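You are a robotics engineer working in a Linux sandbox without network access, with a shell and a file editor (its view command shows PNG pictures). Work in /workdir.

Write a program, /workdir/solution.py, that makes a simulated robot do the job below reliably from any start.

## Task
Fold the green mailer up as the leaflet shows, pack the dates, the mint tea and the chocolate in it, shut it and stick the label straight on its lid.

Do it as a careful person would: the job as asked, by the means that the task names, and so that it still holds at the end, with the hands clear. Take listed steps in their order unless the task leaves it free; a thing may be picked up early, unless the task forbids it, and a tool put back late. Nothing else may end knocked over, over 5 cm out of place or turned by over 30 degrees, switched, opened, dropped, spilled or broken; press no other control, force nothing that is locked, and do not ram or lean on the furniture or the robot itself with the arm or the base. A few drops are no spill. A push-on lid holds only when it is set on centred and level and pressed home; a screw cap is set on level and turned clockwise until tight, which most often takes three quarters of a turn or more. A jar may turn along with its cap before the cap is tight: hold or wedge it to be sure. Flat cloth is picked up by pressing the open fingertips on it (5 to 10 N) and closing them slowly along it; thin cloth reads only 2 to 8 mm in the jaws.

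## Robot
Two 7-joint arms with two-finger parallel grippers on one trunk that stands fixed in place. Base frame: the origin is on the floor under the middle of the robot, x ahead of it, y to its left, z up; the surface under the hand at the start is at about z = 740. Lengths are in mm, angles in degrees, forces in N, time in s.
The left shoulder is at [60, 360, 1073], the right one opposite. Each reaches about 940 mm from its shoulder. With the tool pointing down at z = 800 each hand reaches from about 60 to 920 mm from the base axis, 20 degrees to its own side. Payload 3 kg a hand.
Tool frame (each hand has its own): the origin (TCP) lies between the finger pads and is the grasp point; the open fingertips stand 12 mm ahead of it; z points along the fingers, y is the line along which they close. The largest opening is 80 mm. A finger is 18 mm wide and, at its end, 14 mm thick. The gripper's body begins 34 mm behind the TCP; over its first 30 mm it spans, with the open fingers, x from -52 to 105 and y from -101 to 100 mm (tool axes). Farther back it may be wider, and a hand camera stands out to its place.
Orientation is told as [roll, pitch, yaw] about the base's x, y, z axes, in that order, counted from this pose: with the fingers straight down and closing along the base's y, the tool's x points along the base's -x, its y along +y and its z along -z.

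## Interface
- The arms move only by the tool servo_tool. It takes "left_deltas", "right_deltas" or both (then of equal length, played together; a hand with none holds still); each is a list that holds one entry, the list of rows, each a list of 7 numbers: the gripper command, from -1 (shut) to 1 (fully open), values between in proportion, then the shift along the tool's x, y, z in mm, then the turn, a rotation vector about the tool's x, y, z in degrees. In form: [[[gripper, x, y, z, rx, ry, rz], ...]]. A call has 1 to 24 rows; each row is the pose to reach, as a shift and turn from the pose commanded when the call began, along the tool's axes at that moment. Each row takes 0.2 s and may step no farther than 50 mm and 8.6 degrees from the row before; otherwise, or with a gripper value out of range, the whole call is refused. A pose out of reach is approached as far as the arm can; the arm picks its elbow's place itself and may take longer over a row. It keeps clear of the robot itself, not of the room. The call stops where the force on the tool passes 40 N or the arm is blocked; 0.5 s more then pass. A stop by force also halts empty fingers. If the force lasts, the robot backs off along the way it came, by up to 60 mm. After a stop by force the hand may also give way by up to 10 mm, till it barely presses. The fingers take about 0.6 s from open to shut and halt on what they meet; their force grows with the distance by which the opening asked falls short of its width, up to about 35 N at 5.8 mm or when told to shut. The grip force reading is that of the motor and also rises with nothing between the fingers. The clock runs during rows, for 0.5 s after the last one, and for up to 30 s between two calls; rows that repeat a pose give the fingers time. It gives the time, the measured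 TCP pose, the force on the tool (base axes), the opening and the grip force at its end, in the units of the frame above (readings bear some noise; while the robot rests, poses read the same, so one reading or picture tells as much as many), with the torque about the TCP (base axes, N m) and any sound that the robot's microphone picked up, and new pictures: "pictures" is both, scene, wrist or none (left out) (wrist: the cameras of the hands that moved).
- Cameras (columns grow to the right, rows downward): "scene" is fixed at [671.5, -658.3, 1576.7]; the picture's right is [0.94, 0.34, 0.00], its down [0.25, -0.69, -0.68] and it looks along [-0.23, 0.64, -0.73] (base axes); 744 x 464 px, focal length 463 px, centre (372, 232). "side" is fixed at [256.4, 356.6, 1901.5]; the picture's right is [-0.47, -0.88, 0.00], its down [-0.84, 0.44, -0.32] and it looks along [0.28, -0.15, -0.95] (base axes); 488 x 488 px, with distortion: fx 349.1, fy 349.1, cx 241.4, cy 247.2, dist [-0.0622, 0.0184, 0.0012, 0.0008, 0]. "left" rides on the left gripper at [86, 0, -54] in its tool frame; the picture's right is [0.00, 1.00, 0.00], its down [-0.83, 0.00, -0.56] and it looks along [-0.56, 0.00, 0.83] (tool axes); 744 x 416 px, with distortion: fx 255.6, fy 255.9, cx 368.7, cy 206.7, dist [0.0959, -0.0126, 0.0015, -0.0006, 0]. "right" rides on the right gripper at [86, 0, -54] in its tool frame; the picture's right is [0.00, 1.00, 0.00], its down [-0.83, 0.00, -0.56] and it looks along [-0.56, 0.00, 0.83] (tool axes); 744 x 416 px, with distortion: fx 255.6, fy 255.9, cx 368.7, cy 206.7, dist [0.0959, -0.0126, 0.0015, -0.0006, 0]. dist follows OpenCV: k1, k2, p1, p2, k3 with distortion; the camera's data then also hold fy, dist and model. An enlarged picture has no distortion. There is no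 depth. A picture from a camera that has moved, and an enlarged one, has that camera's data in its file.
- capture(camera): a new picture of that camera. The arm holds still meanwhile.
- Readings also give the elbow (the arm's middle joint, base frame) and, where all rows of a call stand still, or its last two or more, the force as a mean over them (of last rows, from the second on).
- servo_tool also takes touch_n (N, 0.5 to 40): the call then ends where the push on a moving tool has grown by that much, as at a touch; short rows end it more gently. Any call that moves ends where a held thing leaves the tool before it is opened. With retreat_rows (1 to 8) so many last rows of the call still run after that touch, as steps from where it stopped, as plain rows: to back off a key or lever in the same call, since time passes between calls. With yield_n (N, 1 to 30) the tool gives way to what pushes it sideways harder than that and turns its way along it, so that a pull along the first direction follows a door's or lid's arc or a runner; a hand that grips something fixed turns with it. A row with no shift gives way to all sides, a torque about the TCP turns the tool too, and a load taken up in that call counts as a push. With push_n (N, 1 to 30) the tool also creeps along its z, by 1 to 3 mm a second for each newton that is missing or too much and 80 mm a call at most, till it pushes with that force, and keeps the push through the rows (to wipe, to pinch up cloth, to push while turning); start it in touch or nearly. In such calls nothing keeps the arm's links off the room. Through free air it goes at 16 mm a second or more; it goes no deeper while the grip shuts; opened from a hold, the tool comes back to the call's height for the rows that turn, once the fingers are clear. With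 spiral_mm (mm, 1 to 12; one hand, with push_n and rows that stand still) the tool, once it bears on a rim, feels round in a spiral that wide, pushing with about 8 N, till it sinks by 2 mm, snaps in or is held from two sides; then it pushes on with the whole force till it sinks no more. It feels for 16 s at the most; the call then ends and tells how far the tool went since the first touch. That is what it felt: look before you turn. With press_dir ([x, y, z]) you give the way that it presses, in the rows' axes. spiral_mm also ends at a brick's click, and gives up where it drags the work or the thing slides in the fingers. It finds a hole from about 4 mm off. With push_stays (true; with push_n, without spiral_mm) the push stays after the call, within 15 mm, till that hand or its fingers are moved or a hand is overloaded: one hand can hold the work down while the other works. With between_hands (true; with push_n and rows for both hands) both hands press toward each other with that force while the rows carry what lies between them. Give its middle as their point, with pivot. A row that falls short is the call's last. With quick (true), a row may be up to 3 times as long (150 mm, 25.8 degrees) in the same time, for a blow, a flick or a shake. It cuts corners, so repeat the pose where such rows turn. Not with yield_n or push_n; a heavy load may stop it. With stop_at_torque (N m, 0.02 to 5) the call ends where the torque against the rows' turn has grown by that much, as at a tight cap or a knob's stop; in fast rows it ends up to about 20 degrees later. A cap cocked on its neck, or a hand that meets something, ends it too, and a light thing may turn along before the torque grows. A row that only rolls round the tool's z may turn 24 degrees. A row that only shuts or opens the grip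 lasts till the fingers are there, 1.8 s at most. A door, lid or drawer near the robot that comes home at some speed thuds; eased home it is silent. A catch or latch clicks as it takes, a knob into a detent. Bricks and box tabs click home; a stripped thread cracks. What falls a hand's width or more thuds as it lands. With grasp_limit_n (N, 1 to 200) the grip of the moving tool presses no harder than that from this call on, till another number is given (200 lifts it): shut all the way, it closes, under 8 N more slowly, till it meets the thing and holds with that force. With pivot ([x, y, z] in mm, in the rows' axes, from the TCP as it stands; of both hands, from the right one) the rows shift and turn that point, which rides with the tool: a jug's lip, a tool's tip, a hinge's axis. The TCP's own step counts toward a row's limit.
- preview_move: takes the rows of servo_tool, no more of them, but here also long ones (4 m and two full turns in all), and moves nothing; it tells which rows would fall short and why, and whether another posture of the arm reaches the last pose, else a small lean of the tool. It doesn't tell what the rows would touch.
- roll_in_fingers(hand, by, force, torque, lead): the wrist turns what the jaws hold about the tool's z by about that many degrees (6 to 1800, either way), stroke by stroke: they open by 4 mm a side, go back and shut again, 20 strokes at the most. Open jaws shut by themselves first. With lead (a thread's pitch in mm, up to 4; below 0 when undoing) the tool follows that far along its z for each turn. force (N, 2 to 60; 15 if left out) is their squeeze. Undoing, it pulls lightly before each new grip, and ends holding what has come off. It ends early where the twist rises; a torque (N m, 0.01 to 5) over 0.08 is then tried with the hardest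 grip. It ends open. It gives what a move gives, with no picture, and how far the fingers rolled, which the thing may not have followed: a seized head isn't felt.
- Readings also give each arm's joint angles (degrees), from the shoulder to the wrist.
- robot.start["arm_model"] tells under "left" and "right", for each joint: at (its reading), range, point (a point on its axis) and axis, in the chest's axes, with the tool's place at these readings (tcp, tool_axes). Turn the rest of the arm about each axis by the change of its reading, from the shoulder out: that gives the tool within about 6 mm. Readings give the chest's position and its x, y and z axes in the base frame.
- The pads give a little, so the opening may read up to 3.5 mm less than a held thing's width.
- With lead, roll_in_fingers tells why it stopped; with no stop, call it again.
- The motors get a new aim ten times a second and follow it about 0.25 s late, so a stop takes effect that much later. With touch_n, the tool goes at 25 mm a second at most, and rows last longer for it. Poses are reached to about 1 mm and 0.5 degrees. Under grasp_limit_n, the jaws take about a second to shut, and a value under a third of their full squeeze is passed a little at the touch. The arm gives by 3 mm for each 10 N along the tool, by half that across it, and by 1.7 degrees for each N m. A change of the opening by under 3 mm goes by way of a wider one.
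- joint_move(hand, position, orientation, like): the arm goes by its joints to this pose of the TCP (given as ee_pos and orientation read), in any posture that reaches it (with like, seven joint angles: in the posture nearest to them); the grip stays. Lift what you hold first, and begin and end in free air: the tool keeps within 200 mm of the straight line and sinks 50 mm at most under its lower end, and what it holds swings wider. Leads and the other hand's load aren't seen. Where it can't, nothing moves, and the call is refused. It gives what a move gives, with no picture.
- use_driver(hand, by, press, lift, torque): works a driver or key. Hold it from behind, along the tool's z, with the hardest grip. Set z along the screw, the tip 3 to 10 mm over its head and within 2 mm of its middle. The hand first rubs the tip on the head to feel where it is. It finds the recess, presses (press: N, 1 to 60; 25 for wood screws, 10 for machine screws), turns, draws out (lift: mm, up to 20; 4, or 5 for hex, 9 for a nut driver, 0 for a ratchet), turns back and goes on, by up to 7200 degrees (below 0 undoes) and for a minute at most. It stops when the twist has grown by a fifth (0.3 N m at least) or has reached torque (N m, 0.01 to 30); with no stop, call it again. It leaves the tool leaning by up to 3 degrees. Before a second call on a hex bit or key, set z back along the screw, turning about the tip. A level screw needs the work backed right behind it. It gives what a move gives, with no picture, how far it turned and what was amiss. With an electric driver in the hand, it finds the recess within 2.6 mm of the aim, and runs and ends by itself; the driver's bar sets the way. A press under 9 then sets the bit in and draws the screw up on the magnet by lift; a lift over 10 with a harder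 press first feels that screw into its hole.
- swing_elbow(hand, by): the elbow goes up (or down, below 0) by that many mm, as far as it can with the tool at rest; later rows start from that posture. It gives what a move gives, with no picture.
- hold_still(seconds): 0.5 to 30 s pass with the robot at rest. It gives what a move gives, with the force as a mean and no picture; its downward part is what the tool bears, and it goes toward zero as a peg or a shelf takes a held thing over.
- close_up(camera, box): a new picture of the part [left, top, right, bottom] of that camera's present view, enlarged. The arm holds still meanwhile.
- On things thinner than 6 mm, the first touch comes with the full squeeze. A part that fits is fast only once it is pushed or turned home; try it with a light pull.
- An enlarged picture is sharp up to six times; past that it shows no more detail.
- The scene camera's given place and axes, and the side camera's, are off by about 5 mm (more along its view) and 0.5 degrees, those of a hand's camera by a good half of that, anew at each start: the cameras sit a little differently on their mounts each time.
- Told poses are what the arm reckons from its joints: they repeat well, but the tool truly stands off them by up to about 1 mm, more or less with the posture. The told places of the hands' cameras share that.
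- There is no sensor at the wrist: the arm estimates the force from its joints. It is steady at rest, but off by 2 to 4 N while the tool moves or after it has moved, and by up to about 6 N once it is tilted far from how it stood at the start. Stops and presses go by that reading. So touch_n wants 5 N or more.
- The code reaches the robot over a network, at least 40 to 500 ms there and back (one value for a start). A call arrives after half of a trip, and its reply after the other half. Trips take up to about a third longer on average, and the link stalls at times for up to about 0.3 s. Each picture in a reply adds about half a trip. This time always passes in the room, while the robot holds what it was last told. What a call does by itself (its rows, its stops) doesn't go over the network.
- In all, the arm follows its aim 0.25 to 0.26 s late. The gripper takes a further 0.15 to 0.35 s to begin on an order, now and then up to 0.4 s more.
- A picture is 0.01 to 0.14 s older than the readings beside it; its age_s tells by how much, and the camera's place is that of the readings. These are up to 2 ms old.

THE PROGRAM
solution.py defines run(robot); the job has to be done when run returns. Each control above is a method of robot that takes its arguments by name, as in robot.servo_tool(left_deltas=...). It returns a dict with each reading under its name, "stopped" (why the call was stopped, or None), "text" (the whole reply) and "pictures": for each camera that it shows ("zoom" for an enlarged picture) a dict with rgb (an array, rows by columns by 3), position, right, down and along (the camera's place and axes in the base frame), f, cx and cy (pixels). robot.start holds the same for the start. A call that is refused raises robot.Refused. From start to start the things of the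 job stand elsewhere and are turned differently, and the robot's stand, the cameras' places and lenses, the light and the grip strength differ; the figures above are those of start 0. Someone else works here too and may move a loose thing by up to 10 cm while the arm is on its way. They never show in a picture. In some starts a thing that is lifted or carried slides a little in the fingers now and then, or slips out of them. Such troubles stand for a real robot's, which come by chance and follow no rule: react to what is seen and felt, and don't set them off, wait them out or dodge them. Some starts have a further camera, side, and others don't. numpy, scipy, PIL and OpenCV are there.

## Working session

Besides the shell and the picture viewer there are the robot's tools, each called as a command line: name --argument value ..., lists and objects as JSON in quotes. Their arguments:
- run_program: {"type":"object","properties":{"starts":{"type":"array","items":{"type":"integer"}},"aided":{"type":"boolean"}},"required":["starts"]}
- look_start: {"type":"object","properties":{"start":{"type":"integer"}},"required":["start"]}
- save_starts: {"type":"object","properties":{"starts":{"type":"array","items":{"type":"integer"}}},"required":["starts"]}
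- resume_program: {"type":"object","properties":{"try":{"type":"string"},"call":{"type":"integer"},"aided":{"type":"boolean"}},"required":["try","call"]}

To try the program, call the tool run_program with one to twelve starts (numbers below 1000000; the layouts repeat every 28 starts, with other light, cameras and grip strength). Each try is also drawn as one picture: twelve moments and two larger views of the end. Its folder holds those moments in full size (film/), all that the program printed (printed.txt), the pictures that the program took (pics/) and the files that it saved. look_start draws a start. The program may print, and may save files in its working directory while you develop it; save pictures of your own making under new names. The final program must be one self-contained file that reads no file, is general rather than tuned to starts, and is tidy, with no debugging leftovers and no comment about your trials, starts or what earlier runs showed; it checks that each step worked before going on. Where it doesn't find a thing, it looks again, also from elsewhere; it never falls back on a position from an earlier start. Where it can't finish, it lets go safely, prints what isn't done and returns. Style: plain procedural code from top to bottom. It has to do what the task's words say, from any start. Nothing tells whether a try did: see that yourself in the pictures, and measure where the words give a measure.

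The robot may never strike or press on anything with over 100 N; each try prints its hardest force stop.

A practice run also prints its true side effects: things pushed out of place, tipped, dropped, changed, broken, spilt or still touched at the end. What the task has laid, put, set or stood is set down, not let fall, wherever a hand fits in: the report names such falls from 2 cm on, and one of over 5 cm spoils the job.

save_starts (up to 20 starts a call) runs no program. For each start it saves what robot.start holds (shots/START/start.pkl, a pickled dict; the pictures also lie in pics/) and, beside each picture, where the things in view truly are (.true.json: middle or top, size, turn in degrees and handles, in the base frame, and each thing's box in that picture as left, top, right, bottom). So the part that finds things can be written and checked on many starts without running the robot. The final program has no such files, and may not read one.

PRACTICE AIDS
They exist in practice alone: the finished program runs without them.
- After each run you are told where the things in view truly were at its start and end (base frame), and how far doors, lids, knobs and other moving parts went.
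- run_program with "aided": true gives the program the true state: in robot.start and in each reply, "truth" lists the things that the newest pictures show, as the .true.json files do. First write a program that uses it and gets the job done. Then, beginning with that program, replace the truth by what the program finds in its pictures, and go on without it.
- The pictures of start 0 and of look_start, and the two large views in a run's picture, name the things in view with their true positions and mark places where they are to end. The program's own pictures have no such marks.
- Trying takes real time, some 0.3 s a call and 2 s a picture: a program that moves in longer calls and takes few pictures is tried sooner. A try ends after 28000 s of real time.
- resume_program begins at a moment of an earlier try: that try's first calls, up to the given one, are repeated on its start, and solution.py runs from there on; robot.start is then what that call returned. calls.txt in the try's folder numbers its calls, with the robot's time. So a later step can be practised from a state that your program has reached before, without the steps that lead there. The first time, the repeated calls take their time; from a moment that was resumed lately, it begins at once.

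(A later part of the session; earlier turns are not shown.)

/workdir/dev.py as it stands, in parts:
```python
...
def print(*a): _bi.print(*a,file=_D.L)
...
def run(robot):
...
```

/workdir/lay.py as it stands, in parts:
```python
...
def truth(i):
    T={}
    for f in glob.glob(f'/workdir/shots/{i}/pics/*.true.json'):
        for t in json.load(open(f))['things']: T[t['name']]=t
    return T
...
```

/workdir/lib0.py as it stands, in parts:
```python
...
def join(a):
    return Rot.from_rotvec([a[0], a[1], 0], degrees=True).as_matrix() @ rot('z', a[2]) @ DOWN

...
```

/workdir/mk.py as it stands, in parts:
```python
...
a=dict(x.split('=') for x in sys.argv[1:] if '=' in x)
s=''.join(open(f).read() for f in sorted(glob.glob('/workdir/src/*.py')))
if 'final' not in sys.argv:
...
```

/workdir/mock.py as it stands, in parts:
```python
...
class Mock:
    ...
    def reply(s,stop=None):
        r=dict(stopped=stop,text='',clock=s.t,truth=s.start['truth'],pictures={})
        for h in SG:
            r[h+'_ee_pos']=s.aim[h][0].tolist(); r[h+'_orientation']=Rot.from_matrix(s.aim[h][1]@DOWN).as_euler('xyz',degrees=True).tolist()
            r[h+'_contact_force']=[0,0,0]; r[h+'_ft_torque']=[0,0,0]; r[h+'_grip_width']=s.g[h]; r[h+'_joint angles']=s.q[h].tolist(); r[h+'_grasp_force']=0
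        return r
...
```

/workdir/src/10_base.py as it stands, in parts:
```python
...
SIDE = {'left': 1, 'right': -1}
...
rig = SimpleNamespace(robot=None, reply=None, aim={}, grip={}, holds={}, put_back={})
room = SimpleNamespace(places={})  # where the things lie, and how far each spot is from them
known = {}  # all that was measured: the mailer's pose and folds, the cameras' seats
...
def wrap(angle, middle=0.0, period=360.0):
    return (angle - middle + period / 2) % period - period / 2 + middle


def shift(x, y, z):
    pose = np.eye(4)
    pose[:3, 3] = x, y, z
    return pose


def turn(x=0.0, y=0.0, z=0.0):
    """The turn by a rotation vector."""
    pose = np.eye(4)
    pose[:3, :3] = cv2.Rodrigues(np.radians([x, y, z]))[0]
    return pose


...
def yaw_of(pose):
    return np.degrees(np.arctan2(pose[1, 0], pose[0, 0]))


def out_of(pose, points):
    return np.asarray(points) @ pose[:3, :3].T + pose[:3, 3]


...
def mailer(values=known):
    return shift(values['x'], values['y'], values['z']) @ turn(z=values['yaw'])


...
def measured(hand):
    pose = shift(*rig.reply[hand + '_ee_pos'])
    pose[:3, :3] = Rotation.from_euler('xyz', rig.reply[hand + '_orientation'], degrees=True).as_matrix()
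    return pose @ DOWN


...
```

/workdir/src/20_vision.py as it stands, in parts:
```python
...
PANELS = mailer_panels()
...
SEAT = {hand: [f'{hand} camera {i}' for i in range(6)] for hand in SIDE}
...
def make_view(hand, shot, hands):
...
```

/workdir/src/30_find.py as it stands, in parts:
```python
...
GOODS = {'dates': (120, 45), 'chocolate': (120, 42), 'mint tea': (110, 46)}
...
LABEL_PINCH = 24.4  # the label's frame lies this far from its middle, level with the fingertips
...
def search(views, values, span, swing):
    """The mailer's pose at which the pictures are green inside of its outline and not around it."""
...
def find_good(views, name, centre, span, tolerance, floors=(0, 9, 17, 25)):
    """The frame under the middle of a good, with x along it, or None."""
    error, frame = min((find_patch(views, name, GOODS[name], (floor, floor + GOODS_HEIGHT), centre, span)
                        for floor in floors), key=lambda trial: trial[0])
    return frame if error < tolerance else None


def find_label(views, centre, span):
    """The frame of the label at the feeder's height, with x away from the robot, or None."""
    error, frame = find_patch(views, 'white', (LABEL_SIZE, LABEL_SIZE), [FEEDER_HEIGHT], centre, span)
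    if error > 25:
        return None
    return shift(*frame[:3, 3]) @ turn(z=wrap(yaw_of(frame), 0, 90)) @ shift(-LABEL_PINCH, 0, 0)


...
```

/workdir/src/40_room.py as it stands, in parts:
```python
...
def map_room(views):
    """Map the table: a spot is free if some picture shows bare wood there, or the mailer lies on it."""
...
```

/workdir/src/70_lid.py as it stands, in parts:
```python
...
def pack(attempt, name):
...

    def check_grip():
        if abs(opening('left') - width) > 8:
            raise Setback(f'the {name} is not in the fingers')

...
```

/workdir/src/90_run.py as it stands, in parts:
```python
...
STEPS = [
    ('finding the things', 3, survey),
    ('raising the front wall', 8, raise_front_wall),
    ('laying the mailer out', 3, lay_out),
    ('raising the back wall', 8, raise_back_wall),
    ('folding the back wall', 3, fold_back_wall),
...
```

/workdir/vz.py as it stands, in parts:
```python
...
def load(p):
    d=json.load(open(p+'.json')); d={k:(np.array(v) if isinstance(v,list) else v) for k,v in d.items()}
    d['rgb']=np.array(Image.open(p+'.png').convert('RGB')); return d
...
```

```bash
cd /workdir && cat mock.py && cat model.py && cat t_flat.py && cat show.sh last.sh vz.py lay.py
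```

```text
"""kinematic dry run of solution.py: reach, arm-arm and table clearance.  usage: mock.py start|rundir:call"""
import sys,pickle,json,glob,os,runpy
from model import *
DOWN=np.diag([-1.,1,-1])
class Mock:
    class Refused(Exception): pass
    mock=True
    def __init__(s,a):
        if ':' in a:
            d,n=a.split(':'); rows=[json.loads(l) for l in open(glob.glob(f'/workdir/runs/{d}*')[0]+'/trace.jsonl')]
            T={}
            for r in rows:
                if r['n']<=int(n):
                    s.start=r
                    t=r.get('truth') or []
                    for x in (t['things'] if isinstance(t,dict) else t): T[x['name']]=x
        else:
            s.start=pickle.load(open(f'/workdir/shots/{a}/start.pkl','rb')); T={}
            for f in glob.glob(f'/workdir/shots/{a}/pics/*.true.json'):
                for t in json.load(open(f))['things']: T[t['name']]=t
        s.start['truth']=list(T.values()); s.n=0; s.t=0
        s.q={h:np.array(s.start[h+'_joint angles']) for h in SG}; s.g={h:s.start[h+'_grip_width'] for h in SG}
        s.aim={h:(np.array(s.start[h+'_ee_pos']),rot('xyz',s.start[h+'_orientation'])@DOWN) for h in SG}
    def reply(s,stop=None):
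        r=dict(stopped=stop,text='',clock=s.t,truth=s.start['truth'],pictures={})
        for h in SG:
            r[h+'_ee_pos']=s.aim[h][0].tolist(); r[h+'_orientation']=Rot.from_matrix(s.aim[h][1]@DOWN).as_euler('xyz',degrees=True).tolist()
            r[h+'_contact_force']=[0,0,0]; r[h+'_ft_torque']=[0,0,0]; r[h+'_grip_width']=s.g[h]; r[h+'_joint angles']=s.q[h].tolist(); r[h+'_grasp_force']=0
        return r
    def joint_move(s,hand,position,orientation,like=None):
        s.n+=1; s.aim[hand]=(np.array(position),rot('xyz',orientation)@DOWN); s.q[hand],ep,er=ik(hand,like,*s.aim[hand],it=80)
        if ep+er>1: print('joint_move short',ep,er)
        return s.reply()
    def servo_tool(s,left_deltas=None,right_deltas=None,**kw):
        s.n+=1; D={h:d[0] for h,d in (('left',left_deltas),('right',right_deltas)) if d}; a0=dict(s.aim); best=(99,); low=(99,); err=(0,); lim=(99,)
        n=len(list(D.values())[0])
        if 'touch_n' in kw: n=(n+1)//2
        for i in range(n):
            for h,d in D.items():
                r=np.array(d[i]); pr=np.array(d[i-1]) if i else np.zeros(7)
                assert np.linalg.norm(r[1:4]-pr[1:4])<=50.01*(3 if kw.get('quick') else 1)
                s.aim[h]=(a0[h][0]+a0[h][1]@r[1:4],a0[h][1]@Rot.from_rotvec(r[4:],degrees=True).as_matrix()); s.g[h]=(r[0]+1)*40
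                s.q[h],ep,er=ik(h,s.q[h],*s.aim[h]); err=max(err,(round(ep+er,1),h,i))
                m=np.minimum(s.q[h]-RANGE[:,0],RANGE[:,1]-s.q[h]); m[3]=min(m[3],s.q[h][3]-32); lim=min(lim,(round(m.min()),h,'j%d'%(m.argmin()+1)))
            if i%2==0 or i==n-1:
                A,B=[arm_parts(h,s.q[h],s.g[h]) for h in ('left','right')]
                p=pairs(A,B,45,45)
                if p: best=min(best,p[0]+(i,))
                low=min(low,lowest(A)+('L',),lowest(B)+('R',))
        s.t+=n*.2+.8
        m=''
        if best[0]<35: m+=f' arms{best}'
        if low[0]<8: m+=f' table({low[0]:.0f},{low[1]},{low[2]})'
        if err[0]>1: m+=f' SHORT{err}'
        if lim[0]<6: m+=f' limit{lim}'
        if m:
            import traceback
            print(s.n,'line',[f.lineno for f in traceback.extract_stack() if 'solution' in f.filename][:-1],m.replace('np.float64',''),{h[0]:s.q[h].round().astype(int).tolist() for h in D})
        return s.reply('touch' if 'touch_n' in kw else None)
if __name__=='__main__':
    os.makedirs('/tmp/mock',exist_ok=True); os.chdir('/tmp/mock')
    m=Mock(sys.argv[1]); runpy.run_path('/workdir/solution.py')['run'](m); print('calls',m.n,'time',round(m.t))
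import numpy as np, cv2
from scipy.spatial.transform import Rotation as Rot
from scipy.spatial import ConvexHull, cKDTree
def rot(a,d): return Rot.from_euler(a,d,degrees=True).as_matrix()
def H(R=np.eye(3),p=(0,0,0)):
    T=np.eye(4); T[:3,:3]=R; T[:3,3]=p; return T
DH=[(0,333,0),(0,0,-90),(0,316,90),(82.5,0,90),(-82.5,384,-90),(0,0,90),(88,0,90)]
PRE=[H(rot('x',al))@H(p=(a,0,d)) for a,d,al in DH]
SG={'right':np.array([1,1,1,-1,1,-1,1.]),'left':np.array([-1,1,-1,-1,-1,-1,-1.])}
OFF=np.array([0,0,0,0,0,180,0.])
RANGE=np.array([[-164,164],[-99,99],[-164,164],[6,174],[-164,164],[-33,179],[-209,119.]])
TOOL=H(rot('z',180),(0,0,207))
def fk(h,r):
    q=np.radians(SG[h]*r+OFF); T=H(p=(60,360 if h=='left' else -360,740)); out=[]
    for A,a in zip(PRE,q):
        c,s=np.cos(a),np.sin(a)
        T=T@A@np.array([[c,-s,0,0],[s,c,0,0],[0,0,1,0],[0,0,0,1]]); out.append(T)
    out.append(T@TOOL); return out
REST=np.array([0,0,0,130,0,50,0.])
def ik(h,r,p,R,it=25):
    r=np.array(r,float)
    for k in range(it):
        F=fk(h,r); T=F[-1]
        e=np.r_[(p-T[:3,3])/300,Rot.from_matrix(R@T[:3,:3].T).as_rotvec()]
        if k>1 and np.abs(e).max()<3e-4: break
        J=np.array([np.r_[np.cross(f[:3,2],T[:3,3]-f[:3,3])/300,f[:3,2]]*s for f,s in zip(F,SG[h])]).T
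        Ji=J.T@np.linalg.inv(J@J.T+1e-3*np.eye(6))
        d=np.degrees(Ji@e)
        if k==0: d+=0.03*(np.eye(7)-Ji@J)@(REST-r)
        r=np.clip(r+np.clip(d,-15,15),RANGE[:,0],RANGE[:,1])
    return r,np.linalg.norm(e[:3])*300,np.degrees(np.linalg.norm(e[3:]))
def boxp(x,y,z): return np.array([[a,b,c] for a in x for b in y for c in z],float)
def cyl(c,ax,r,l0,l1,n=14):
    a=np.arange(n)*2*np.pi/n; i=[k for k in range(3) if k!=ax]; o=[]
    for l in (l0,l1):
        P=np.zeros((n,3)); P[:,i[0]]=r*np.cos(a); P[:,i[1]]=r*np.sin(a); P[:,ax]=l; o.append(P+c)
    return np.vstack(o)
class Cv:
    def __init__(s,V,step=8):
        h=ConvexHull(V); s.V=np.asarray(V,float); s.F=h.simplices; s.N=h.equations[:,:3]; s.E=np.unique(h.equations.round(5),axis=0); pts=[]
        for f in s.F:
            A,B,C=s.V[f]; n=int(max(np.linalg.norm(A-B),np.linalg.norm(A-C),np.linalg.norm(B-C))/step*1.5)+1
            i,j=np.meshgrid(np.arange(n+1),np.arange(n+1)); m=i+j<=n
            pts.append(A+np.outer(i[m]/n,B-A)+np.outer(j[m]/n,C-A))
        P=np.vstack(pts); _,k=np.unique((P/step*1.3).round(),axis=0,return_index=True); s.P=np.vstack([P[k],s.V[h.vertices]])
        s.c=(s.V.max(0)+s.V.min(0))/2; s.r=np.linalg.norm(s.V-s.c,axis=1).max()
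def dist(a,Ta,b,Tb,far=60):
    T=np.linalg.inv(Tb)@Ta
    d=np.linalg.norm(T[:3,:3]@a.c+T[:3,3]-b.c)-a.r-b.r
    if d>far: return d
    V=a.V@T[:3,:3].T+T[:3,3]; d=(V@b.E[:,:3].T+b.E[:,3]).min(0).max()
    if d>far: return d
    P=a.P@T[:3,:3].T+T[:3,3]; d1=(P@b.E[:,:3].T+b.E[:,3]).max(1).min()
    Q=(b.P-T[:3,3])@T[:3,:3]; d2=(Q@a.E[:,:3].T+a.E[:,3]).max(1).min()
    return min(d1,d2) if min(d1,d2)<3 else max(d1,d2)
Z=np.zeros(3)
FING=np.vstack([boxp((-6.5,6.5),(0,15),(12,)),boxp((-8.8,8.8),(0,15),(9.5,-6))])
FING2=np.vstack([boxp((-8.8,8.8),(8,15.5),(-6,)),boxp((-10.5,10.5),(11,26),(-23,-34))])
CAM=boxp((-13,13),(-13,13),(-26,0))@rot('y',-34).T+[86,0,-54]+[0,0,-3]
HAND=dict(body=Cv(np.vstack([boxp((-16,16),(-97,97),(-34,)),boxp((-20,20),(-101,101),(-42,)),boxp((-21,21),(-100,100),(-100,)),boxp((-31,31),(-15,15),(-92,-100))]),6),
  blk=Cv(boxp((-52,-28),(-17,17),(-45,-80)),5),cam=Cv(CAM,5),
  stalk=Cv(np.vstack([boxp((28,),(-5,5),(-88,-98)),boxp((84,),(-5,5),(-66,-76))]),4),
  l7=Cv(np.vstack([cyl(Z,2,44,-107,-156),boxp((-20,20),(-92,),(-105,-135))])),plug=Cv(boxp((-8,8),(40,103),(-95,-126))))
FP=[Cv(FING,3),Cv(FING*[1,-1,1],3),Cv(FING2,3),Cv(FING2*[1,-1,1],3)]
LINK=[('l4',3,Cv(np.vstack([cyl(Z,2,55,-55,105),cyl(np.array([-82.5,0,0]),1,55,40,124)]),14)),
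 ('l5a',4,Cv(np.vstack([cyl(Z,2,55,-260,-215),boxp((-30,30),(60,112),(-120,))]),12)),
 ('l5b',4,Cv(np.vstack([boxp((-30,30),(60,112),(-120,)),cyl(Z,1,50,45,100),cyl(Z,1,32,100,128)]),10)),
 ('l6',5,Cv(np.vstack([cyl(Z,2,48,-44,50),cyl(np.array([88,0,0]),1,44,-51,78)]),10))]
def hand_parts(T,g):
    return [(n,c,T) for n,c in HAND.items()]+[(n,c,T@H(p=(0,s*g/2,0))) for n,c,s in zip(('tip+','tip-','fin+','fin-'),FP,(1,-1,1,-1))]
def arm_parts(h,r,g):
    F=fk(h,r); return hand_parts(F[-1],g)+[(n,c,F[i]) for n,i,c in LINK]
def pairs(A,B,lim,far=60):
    o=[(round(float(d),1),a[0],b[0]) for a in A for b in B for d in [dist(a[1],a[2],b[1],b[2],far)] if d<lim]
    return sorted(o)
def slab(poly): return Cv(np.array([[x,y,z] for x,y in poly for z in (0,3)]),4)
def rect(x0,x1,y0,y1): return [(x0,y0),(x1,y0),(x1,y1),(x0,y1)]
PAN={'B':(None,None,None,slab(rect(-51.3,51.3,-103,103))),
 'FW':('B',(-51.3,0),(0,1),slab(rect(-124.3,-51.3,-100,100))),'BW':('B',(51.3,0),(0,-1),slab(rect(51.3,124.3,-100,100))),
 'L':('BW',(124.3,0),(0,-1),slab(rect(124.3,223.6,-92,92))),
 'TF':('L',(223.6,0),(0,-1),slab([(223.6,87),(223.6,-87),(270,87),(270,-87),(284,81),(284,-81),(290,67),(290,-67)]))}
for k,s in (('L',1),('R',-1)):
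    m=lambda P:[(x,s*y) for x,y in P]
    ear=[(54.5,100),(122,100),(120.5,123),(106,146.5),(58,146.5),(54.5,143)]
    PAN[k+'FE']=('FW',(0,s*100),(s,0),slab(m([(-x,y) for x,y in ear])))
    PAN[k+'BE']=('BW',(0,s*100),(s,0),slab(m(ear)))
    PAN[k+'LW']=('L',(0,s*92),(s,0),slab(m([(126.5,92),(128,104),(134,119),(146,137),(168,155.5),(195,155.5),(217,92)])))
    PAN[k+'OW']=('B',(0,s*103),(s,0),slab(m(rect(-52.5,52.5,103,176))))
    PAN[k+'WT']=(k+'OW',(0,s*176),(s,0),slab(m(rect(-48.5,48.5,176,183))))
    PAN[k+'IW']=(k+'WT',(0,s*183),(s,0),slab(m([(-48.5,183),(48.5,183),(45.5,253),(-45.5,253)])))
def box_parts(T,A):
    Ts={}
    for n,(par,p,ax,c) in PAN.items():
        if par is None: Ts[n]=T; continue
        p=np.array([p[0],p[1],1.5]); R=Rot.from_rotvec(np.array([ax[0],ax[1],0.])*np.radians(A.get(n,0))).as_matrix()
        Ts[n]=Ts[par]@H(R,p-R@p)
    return [(n,PAN[n][3],Ts[n]) for n in PAN]
def lowest(parts): return min(((c.V@T[2,:3]+T[2,3]).min()-740,n) for n,c,T in parts if not n.startswith('tip'))
def draw(parts,c,az,el,size=420,span=520):
    R=rot('z',az)@rot('y',el); f,l,u=R.T; im=np.full((size,size,3),255,np.uint8); zb=np.full((size,size),1e9)
    for n,cv,T in parts:
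        V=cv.V@T[:3,:3].T+T[:3,3]-c; Q=np.c_[size/2-V@l*size/span,size/2-V@u*size/span,V@f]
        col=np.array((60,170,90) if n in PAN else (90,90,90) if n[:3] in('cam','blk','sta','tip') else (230,200,120) if n[0]=='_' else (215,215,230))
        for fa,N in zip(cv.F,cv.N@T[:3,:3].T):
            if N@f>-1e-3: continue
            m=np.zeros((size,size),np.uint8); cv2.fillConvexPoly(m,Q[fa,:2].round().astype(np.int32),1); y,x=np.nonzero(m)
            try: k=np.linalg.solve(np.c_[Q[fa,:2],np.ones(3)],Q[fa,2])
            except Exception: continue
            z=np.clip(k[0]*x+k[1]*y+k[2],Q[fa,2].min(),Q[fa,2].max()); ok=z<zb[y,x]; zb[y[ok],x[ok]]=z[ok]; im[y[ok],x[ok]]=col*(0.65+0.35*N@np.array([-.4,.35,.85]))
    return im
import pickle,time,sys,glob
for f in sorted(glob.glob('src/[12]*.py')): exec(open(f).read())
from lay import truth
from PIL import Image
def draw(view,values,sheet=BOX):
    im=cv2.resize(view.shot['rgb'],None,fx=2,fy=2,interpolation=cv2.INTER_CUBIC); f=match(sheet,view,values,2)
    for p,s in zip(f.pixels,f.strength): cv2.circle(im,tuple(((p+.5)*2*16).astype(int)-8),24,(255,255,0) if s else (255,0,0),-1,cv2.LINE_AA,4)
    return im
if __name__=='__main__':
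  for i in range(28):
    s=rig.reply=pickle.load(open(f'shots/{i}/start.pkl','rb')); m=truth(i)['green mailer']
    known.update({n:0. for n in [*PANELS,*SEAT['left'],*SEAT['right']]},x=m['centre'][0]+6,y=m['centre'][1]-5,z=740,yaw=m['yaw']+92)
    V=[make_view(h,s['pictures'][h],{k:(measured(k),80) for k in SIDE}) for h in SIDE]
    t=time.time(); sp=dict(x=30,y=30,yaw=10)
    for h in SIDE: sp.update(zip(SEAT[h],[3,3,3,.3,.3,.3]))
    v=fit(BOX,V,known,sp); a,b=agreement(BOX,V,v,1)
    print(i,np.round([v['x']-m['centre'][0],v['y']-m['centre'][1],v['yaw']-m['yaw']-90],1),np.round([v[n] for n in SEAT['right']],1),int(a.sum()),int(b.sum()),round(time.time()-t,2))
    if i==7: Image.fromarray(draw(V[1],v)).save('pics/a.png')
#!/bin/bash
# usage: show.sh [scale cols names...] : log of last run + contact sheet pics/a.png
cd /workdir; R=$(./last.sh); date +%T; echo $R; cat $R/log.txt
python3 - "$R" "$@" <<'P'
import sys,glob,os
from vz import *
R=sys.argv[1]; sc=float(sys.argv[2]) if len(sys.argv)>2 else 0.6; c=int(sys.argv[3]) if len(sys.argv)>3 else 3
fs=[f'{R}/{n}.png' for n in sys.argv[4:]] or sorted(f for f in glob.glob(R+'/*.png') if 'film' not in f)
if fs: sheet(fs,'pics/a.png',min(c,len(fs)),sc)
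P
ls -d /workdir/runs/* | sort | tail -${1:-1}
import numpy as np, json, cv2
from PIL import Image
def load(p):
    d=json.load(open(p+'.json')); d={k:(np.array(v) if isinstance(v,list) else v) for k,v in d.items()}
    d['rgb']=np.array(Image.open(p+'.png').convert('RGB')); return d
def proj(c,P):
    Q=(np.asarray(P,float)-c['position'])@np.array([c['right'],c['down'],c['along']]).T
    z=np.maximum(Q[...,2],1e-3); x=Q[...,0]/z; y=Q[...,1]/z
    if 'dist' in c:
        k1,k2,p1,p2,k3=c['dist']; r=x*x+y*y; r=np.minimum(r,4); s=1+k1*r+k2*r*r
        x,y=x*s+2*p1*x*y+p2*(r+2*x*x),y*s+p1*(r+2*y*y)+2*p2*x*y
    return np.stack([c['f']*x+c['cx'],c.get('fy',c['f'])*y+c['cy']],-1)
def mosaic(cs,P):
    acc=np.zeros(P.shape); W=np.zeros(P.shape[:2])+1e-9
    for c in cs:
        uv=(proj(c,P)-0.5).astype(np.float32); h,w=c['rgb'].shape[:2]
        im=cv2.remap(c['rgb'],uv[...,0],uv[...,1],cv2.INTER_CUBIC)
        wt=np.clip(np.minimum(np.minimum(uv[...,0],w-1-uv[...,0]),np.minimum(uv[...,1],h-1-uv[...,1])),0,None)**4
        acc+=im*wt[...,None]; W+=wt
    return (acc/W[...,None]).clip(0,255).astype(np.uint8)
def sheet(files,out,cols=2,scale=1):
    ims=[Image.open(f).convert('RGB') for f in files]
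    ims=[i.resize((int(i.width*scale),int(i.height*scale)),Image.LANCZOS) for i in ims]
    w=max(i.width for i in ims); h=max(i.height for i in ims)
    W=Image.new('RGB',(w*cols,h*((len(ims)+cols-1)//cols)))
    from PIL import ImageDraw
    for k,i in enumerate(ims):
        ImageDraw.Draw(i).text((3,3),files[k].split('/')[-1][:-4],fill=(255,0,0))
        W.paste(i,(w*(k%cols),h*(k//cols)))
    W.save(out)
import json,glob,pickle
from vz import *
import model
def truth(i):
    T={}
    for f in glob.glob(f'/workdir/shots/{i}/pics/*.true.json'):
        for t in json.load(open(f))['things']: T[t['name']]=t
    return T
if __name__=='__main__':
    k=4.2; xs=np.arange(1050,220,-k); ys=np.arange(640,-600,-k)
    G=np.stack(np.broadcast_arrays(xs[:,None],ys[None,:],745.),-1)
    px=lambda p:(int((640-p[1])/k),int((1050-p[0])/k))
    ims=[]
    for i in range(28):
        s=pickle.load(open(f'shots/{i}/start.pkl','rb')); c={a:np.array(b) if isinstance(b,list) else b for a,b in s['pictures']['scene'].items()}
        im=mosaic([c],G).copy(); T=truth(i)
        if 'label' in T:
            t=T['label']; R=model.rot('z',t['yaw']+90)[:2,:2]
            for poly in (model.rect(-35,35,-35,35),model.rect(-11,107,-60,60)):
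                cv2.polylines(im,[np.array([px(R@p+t['centre'][:2]) for p in poly])],True,(255,0,0),1)
        for x in (400,500,600,700,800): cv2.circle(im,px((x,0)),2,(255,255,0),-1)
        cv2.putText(im,str(i),(3,16),0,0.6,(255,255,0),2); ims.append(im)
    ims+=[ims[0]*0]*2
    Image.fromarray(np.vstack([np.hstack(ims[r*6:r*6+6]) for r in range(5)])).save('pics/lay.png')
```

```bash
cd /workdir && cat > t_mock.py <<'E'
"""kinematic dry run of the whole program with vision stubbed.  t_mock.py START [stop]"""
import sys,glob,pickle,time
import mock,model
from lay import truth
src=''.join(open(f).read() for f in sorted(glob.glob('/workdir/src/*.py'))); open('/tmp/solution_m.py','w').write(src)
G={}; exec(compile(src,'/tmp/solution_m.py','exec'),G); globals().update({k:v for k,v in G.items() if not k.startswith('__')})
i=int(sys.argv[1]); T=truth(i); m=mock.Mock(str(i)); m.hold_still=lambda seconds:m.reply()
S=pickle.load(open(f'shots/{i}/start.pkl','rb'))
def survey(attempt):
    t=T['green mailer']; known.update(dict.fromkeys([*PANELS,*SEAT['left'],*SEAT['right']],0.),x=520.,y=0.,z=740.,yaw=0.)
    V=[make_view(h,S['pictures'][h],{k:(measured(k),80) for k in SIDE}) for h in SIDE]+[make_view('left',S['pictures']['scene'],{})]
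    t0=time.time(); v=search(V[:2],known,240,180); print('search',v['x'],v['y'],v['yaw'],t['centre'],t['yaw']+90,time.time()-t0)
    known.update(x=t['centre'][0],y=t['centre'][1],yaw=wrap(t['yaw']+90))
    for n in GOODS:
        f=find_good(V[:2],n,(550,200),500,30,[9]); print(n,None if f is None else (f[:3,3].round(),round(yaw_of(f))),T[n]['centre'],T[n]['yaw'])
        room.places[n]=shift(*T[n]['centre'][:2],749)@turn(z=T[n]['yaw'])
    f=find_label(V,(550,-300),400); print('label',None if f is None else (out_of(f,(LABEL_PINCH,0,0)).round(),round(yaw_of(f))),T['label']['centre'],T['label']['yaw']+90)
    room.places['label']=shift(*T['label']['centre'])@turn(z=T['label']['yaw']+90)@shift(-LABEL_PINCH,0,0)
    t0=time.time(); map_room(V); print('edge',room.edge,time.time()-t0)
def look(doubts=None):
    for k,v in {'front':50,'back':15}.items():
        if doubts and k in doubts and known[k]<v: known[k]=v
def fit_label(views,frame,spread): return [0]*6,frame
def find_good_(views,name,centre,span,tol,floors=None): return room.places[name] if floors is None else mailer()
def opening(hand): return rig.reply[hand+'_grip_width'] if sys._getframe(1).f_code.co_name!='check_grip' else 44
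_ps=plan_slide
def plan(stage):
    t0=time.time(); p=_ps(stage); print('plan',stage,np.round([known[k] for k in('x','y','yaw')]),'->',np.round(p[-1:]),len(p),round(time.time()-t0,1)); return p
_pf=perform
def perf(what,*a): print('#',what,round(m.t)); return _pf(what,*a)
G.update(look=look,picture=lambda h:None,fit_label=fit_label,find_good=find_good_,find_label=lambda *a:room.places['label'],opening=opening,fit=lambda s,v,k,*a:k,plan_slide=plan,perform=perf)
STEPS[0]=('survey',1,survey)
if len(sys.argv)>2: STEPS[:]=STEPS[:int(sys.argv[2])]
run(m); print('calls',m.n,'time',round(m.t))
E
time python3 t_mock.py 5 2>&1 | cut -c1-210
```

```text
/tmp/solution_m.py:155: UserWarning: Gimbal lock detected. Setting third angle to zero since it is not possible to uniquely determine all angles.
  reply = rig.reply = rig.robot.servo_tool(**deltas, **options)
# survey 0
search 460.0 15.0 6.0 [445.0, 16.0, 741.0] 2.0 2.2703678607940674
dates (array([593., 613., 749.]), 173) [592.0, 603.0, 757.0] -13.0
chocolate None [553.0, 438.0, 757.0] -13.0
mint tea (array([571., 526., 749.]), 167) [573.0, 520.0, 757.0] -13.0
label (array([ 491., -330.,  815.]), -13) [482.0, -319.0, 815.0] -14.0
edge 335.0 0.13924813270568848
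# raising the front wall 0
1 line [1319, 1306, 818, 702, 175, 170]  arms(-46.8, 'l6', 'body', 12) {'l': [13, 35, 20, 113, 10, 65, 28]}
2 line [1319, 1306, 818, 706, 170]  arms(-30.1, 'l6', 'fin+', 0) {'l': [15, 41, 17, 112, 10, 62, 27]}
3 line [1319, 1306, 818, 708, 183, 170]  arms(-20.8, 'l6', 'tip+', 6) {'l': [16, 40, 16, 112, 11, 62, 26]}
4 line [1319, 1306, 820, 799, 175, 170]  arms(-11.5, 'l6', 'body', 0) {'r': [37, 22, 12, 150, -17, 10, -26]}
5 line [1319, 1306, 820, 800, 170]  arms(29.7, 'tip-', 'body', 12) {'r': [34, 25, 13, 148, -22, 10, -25]}
6 line [1319, 1306, 820, 801, 170]  arms(4.0, 'body', 'body', 18) {'r': [20, 17, 24, 143, -15, 23, -36]}
7 line [1319, 1306, 820, 803, 170]  arms(9.9, 'body', 'body', 0) {'r': [23, 15, 26, 152, -16, 17, -28]}
# laying the mailer out 36
plan walls [445.  16.   2.] -> [[420.  20.  -5.]] 8 0.8
plan walls [420.  20.  -5.] -> [] 0 0.6
# raising the back wall 65
# folding the back wall 99
# folding the front wall 149
45 line [1319, 1306, 875, 170]  limit(3, 'right', 'j7') {'r': [22, 23, 31, 141, -64, 25, 116]}
46 line [1319, 1306, 876, 170]  limit(4, 'right', 'j7') {'r': [32, 26, 13, 134, -50, 19, 96]}
# changing hands 167
# folding the left ears 173
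plan left [420.  20.  -5.] -> [] 0 0.5
58 line [1319, 1306, 897, 170]  table(5,blk,L) {'l': [-1, 26, 14, 146, 89, 46, 11]}
59 line [1319, 1306, 899, 170]  table(5,blk,L) {'l': [0, 27, 15, 145, 90, 45, 11]}
60 line [1319, 1306, 901, 170]  table(5,blk,L) {'l': [-3, 27, 12, 144, 84, 47, 13]}
61 line [1319, 1306, 897, 170]  table(5,blk,L) {'l': [-2, 30, 13, 138, 83, 46, 17]}
62 line [1319, 1306, 899, 170]  table(5,blk,L) {'l': [-1, 30, 15, 139, 85, 44, 16]}
63 line [1319, 1306, 901, 170]  table(5,blk,L) {'l': [-4, 29, 13, 141, 82, 46, 15]}
64 line [1319, 1306, 902, 170]  table(5,blk,L) {'l': [-2, 28, 15, 142, 86, 44, 14]}
65 line [1319, 1306, 903, 170]  table(5,blk,L) {'l': [2, 30, 19, 140, 92, 41, 14]}
66 line [1319, 1306, 905, 170]  table(5,blk,L) {'l': [-6, 16, 10, 147, 75, 52, 22]}
# raising the left wall 216
# rolling the left wall in 240
79 line [1319, 1306, 960, 170]  arms(8.7, 'body', 'blk', 18) {'l': [17, 12, 15, 151, -10, 18, 36]}
80 line [1319, 1306, 961, 170]  arms(7.0, 'body', 'blk', 4) {'l': [24, 18, 8, 149, -11, 14, 37]}
81 line [1319, 1306, 962, 170]  arms(7.4, 'body', 'blk', 0) {'l': [24, 19, 7, 149, -10, 13, 37]}
82 line [1319, 1306, 963, 170]  arms(7.4, 'body', 'blk', 0) {'l': [26, 19, 6, 149, -9, 13, 35]}
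83 line [1319, 1306, 964, 170]  arms(7.4, 'body', 'blk', 0) {'l': [27, 18, 6, 149, -8, 13, 35]}
84 line [1319, 1306, 965, 175, 170]  arms(7.0, 'body', 'blk', 2) {'l': [23, 9, 9, 149, -4, 22, 31]}
85 line [1319, 1306, 966, 170]  arms(14.8, 'body', 'blk', 2) {'l': [23, 10, 9, 149, -4, 21, 31]}
86 line [1319, 1306, 967, 170]  arms(14.8, 'body', 'blk', 0) {'l': [23, 11, 9, 149, -5, 21, 31]}
87 line [1319, 1306, 968, 677, 175, 170]  arms(19.1, 'body', 'blk', 0) {'l': [15, -10, 2, 156, 28, 34, -11]}
# changing hands 274
# folding the right ears 282
plan right [420.  20.  -5.] -> [[470. 160.   0.]] 8 0.7
100 line [1319, 1306, 897, 170]  table(5,blk,R) {'r': [14, 36, 22, 128, 108, 33, 16]}
101 line [1319, 1306, 899, 170]  table(5,blk,R) {'r': [16, 37, 22, 125, 108, 32, 18]}
102 line [1319, 1306, 901, 170]  table(5,blk,R) {'r': [13, 36, 20, 128, 104, 34, 18]}
103 line [1319, 1306, 897, 170]  table(5,blk,R) {'r': [13, 40, 21, 121, 98, 32, 24]}
104 line [1319, 1306, 899, 170]  table(5,blk,R) {'r': [13, 40, 23, 120, 100, 31, 23]}
105 line [1319, 1306, 901, 170]  table(5,blk,R) {'r': [10, 38, 22, 125, 100, 33, 21]}
106 line [1319, 1306, 902, 170]  table(5,blk,R) {'r': [12, 39, 23, 124, 103, 31, 20]}
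107 line [1319, 1306, 903, 170]  table(5,blk,R) {'r': [17, 42, 24, 118, 105, 28, 22]}
108 line [1319, 1306, 905, 170]  table(5,blk,R) {'r': [8, 25, 22, 134, 96, 37, 27]}
# raising the right wall 335
# rolling the right wall in 359
121 line [1319, 1306, 960, 170]  arms(8.7, 'blk', 'body', 18) {'r': [35, 28, 11, 122, -10, 31, 54]}
122 line [1319, 1306, 961, 170]  arms(7.0, 'blk', 'body', 4) {'r': [39, 33, 7, 120, -8, 28, 52]}
123 line [1319, 1306, 962, 170]  arms(7.4, 'blk', 'body', 0) {'r': [39, 33, 7, 120, -8, 28, 52]}
124 line [1319, 1306, 963, 170]  arms(7.4, 'blk', 'body', 0) {'r': [41, 33, 6, 120, -7, 27, 51]}
125 line [1319, 1306, 964, 170]  arms(7.4, 'blk', 'body', 0) {'r': [41, 33, 5, 120, -6, 27, 51]}
126 line [1319, 1306, 965, 175, 170]  arms(7.0, 'blk', 'body', 2) {'r': [40, 27, 6, 119, -5, 34, 49]}
127 line [1319, 1306, 966, 170]  arms(14.8, 'blk', 'body', 2) {'r': [40, 28, 6, 119, -5, 34, 49]}
128 line [1319, 1306, 967, 170]  arms(14.8, 'blk', 'body', 0) {'r': [40, 28, 6, 119, -5, 34, 49]}
129 line [1319, 1306, 968, 677, 175, 170]  arms(19.1, 'blk', 'body', 0) {'r': [23, 4, 15, 142, 24, 27, 17]}
# folding the right wing 393
# making room for the lid 412
plan lid [470. 160.   0.] -> [[470.  30.   0.]] 8 0.7
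plan lid [470. 160.   0.] -> [[470.  30.   0.]] 8 0.7
# folding the tuck flap 453
# folding the left wing 481
# opening the lid wide 499
# packing the dates 518
# packing the chocolate 553
# packing the mint tea 585
# shutting the lid 619
# sticking the label on 702
230 line [1319, 1306, 1213, 1192, 175, 170]  limit(4, 'right', 'j4') {'r': [0, -10, -12, 170, 124, 41, -72]}
231 line [1319, 1306, 1213, 1194, 170]  limit(4, 'right', 'j4') {'r': [-1, 5, -11, 166, 131, 49, -81]}
237 line [1319, 1306, 1220, 170]  arms(15.3, 'body', 'cam', 8) {'l': [9, 22, 26, 133, 25, 18, -80]}
238 line [1319, 1306, 1221, 170]  arms(25.2, 'blk', 'body', 0) {'l': [7, 25, 28, 133, 22, 15, -79]}
239 line [1319, 1306, 1222, 183, 170]  arms(29.1, 'blk', 'body', 0) {'l': [4, 25, 31, 133, 17, 15, -76]}
240 line [1319, 1306, 1223, 170]  arms(29.1, 'blk', 'body', 0) {'r': [26, 17, 12, 139, 144, 31, -27]}
241 line [1319, 1306, 1224, 170]  arms(30.6, 'blk', 'body', 0) {'r': [25, 14, 10, 144, 141, 34, -26]}
# pressing the label down 757
The label lies 0.0 degrees off square.
The mailer is folded, packed, shut and labelled.
calls 256 time 790
real	0m16.482s
user	0m15.190s
sys	0m1.124s
```

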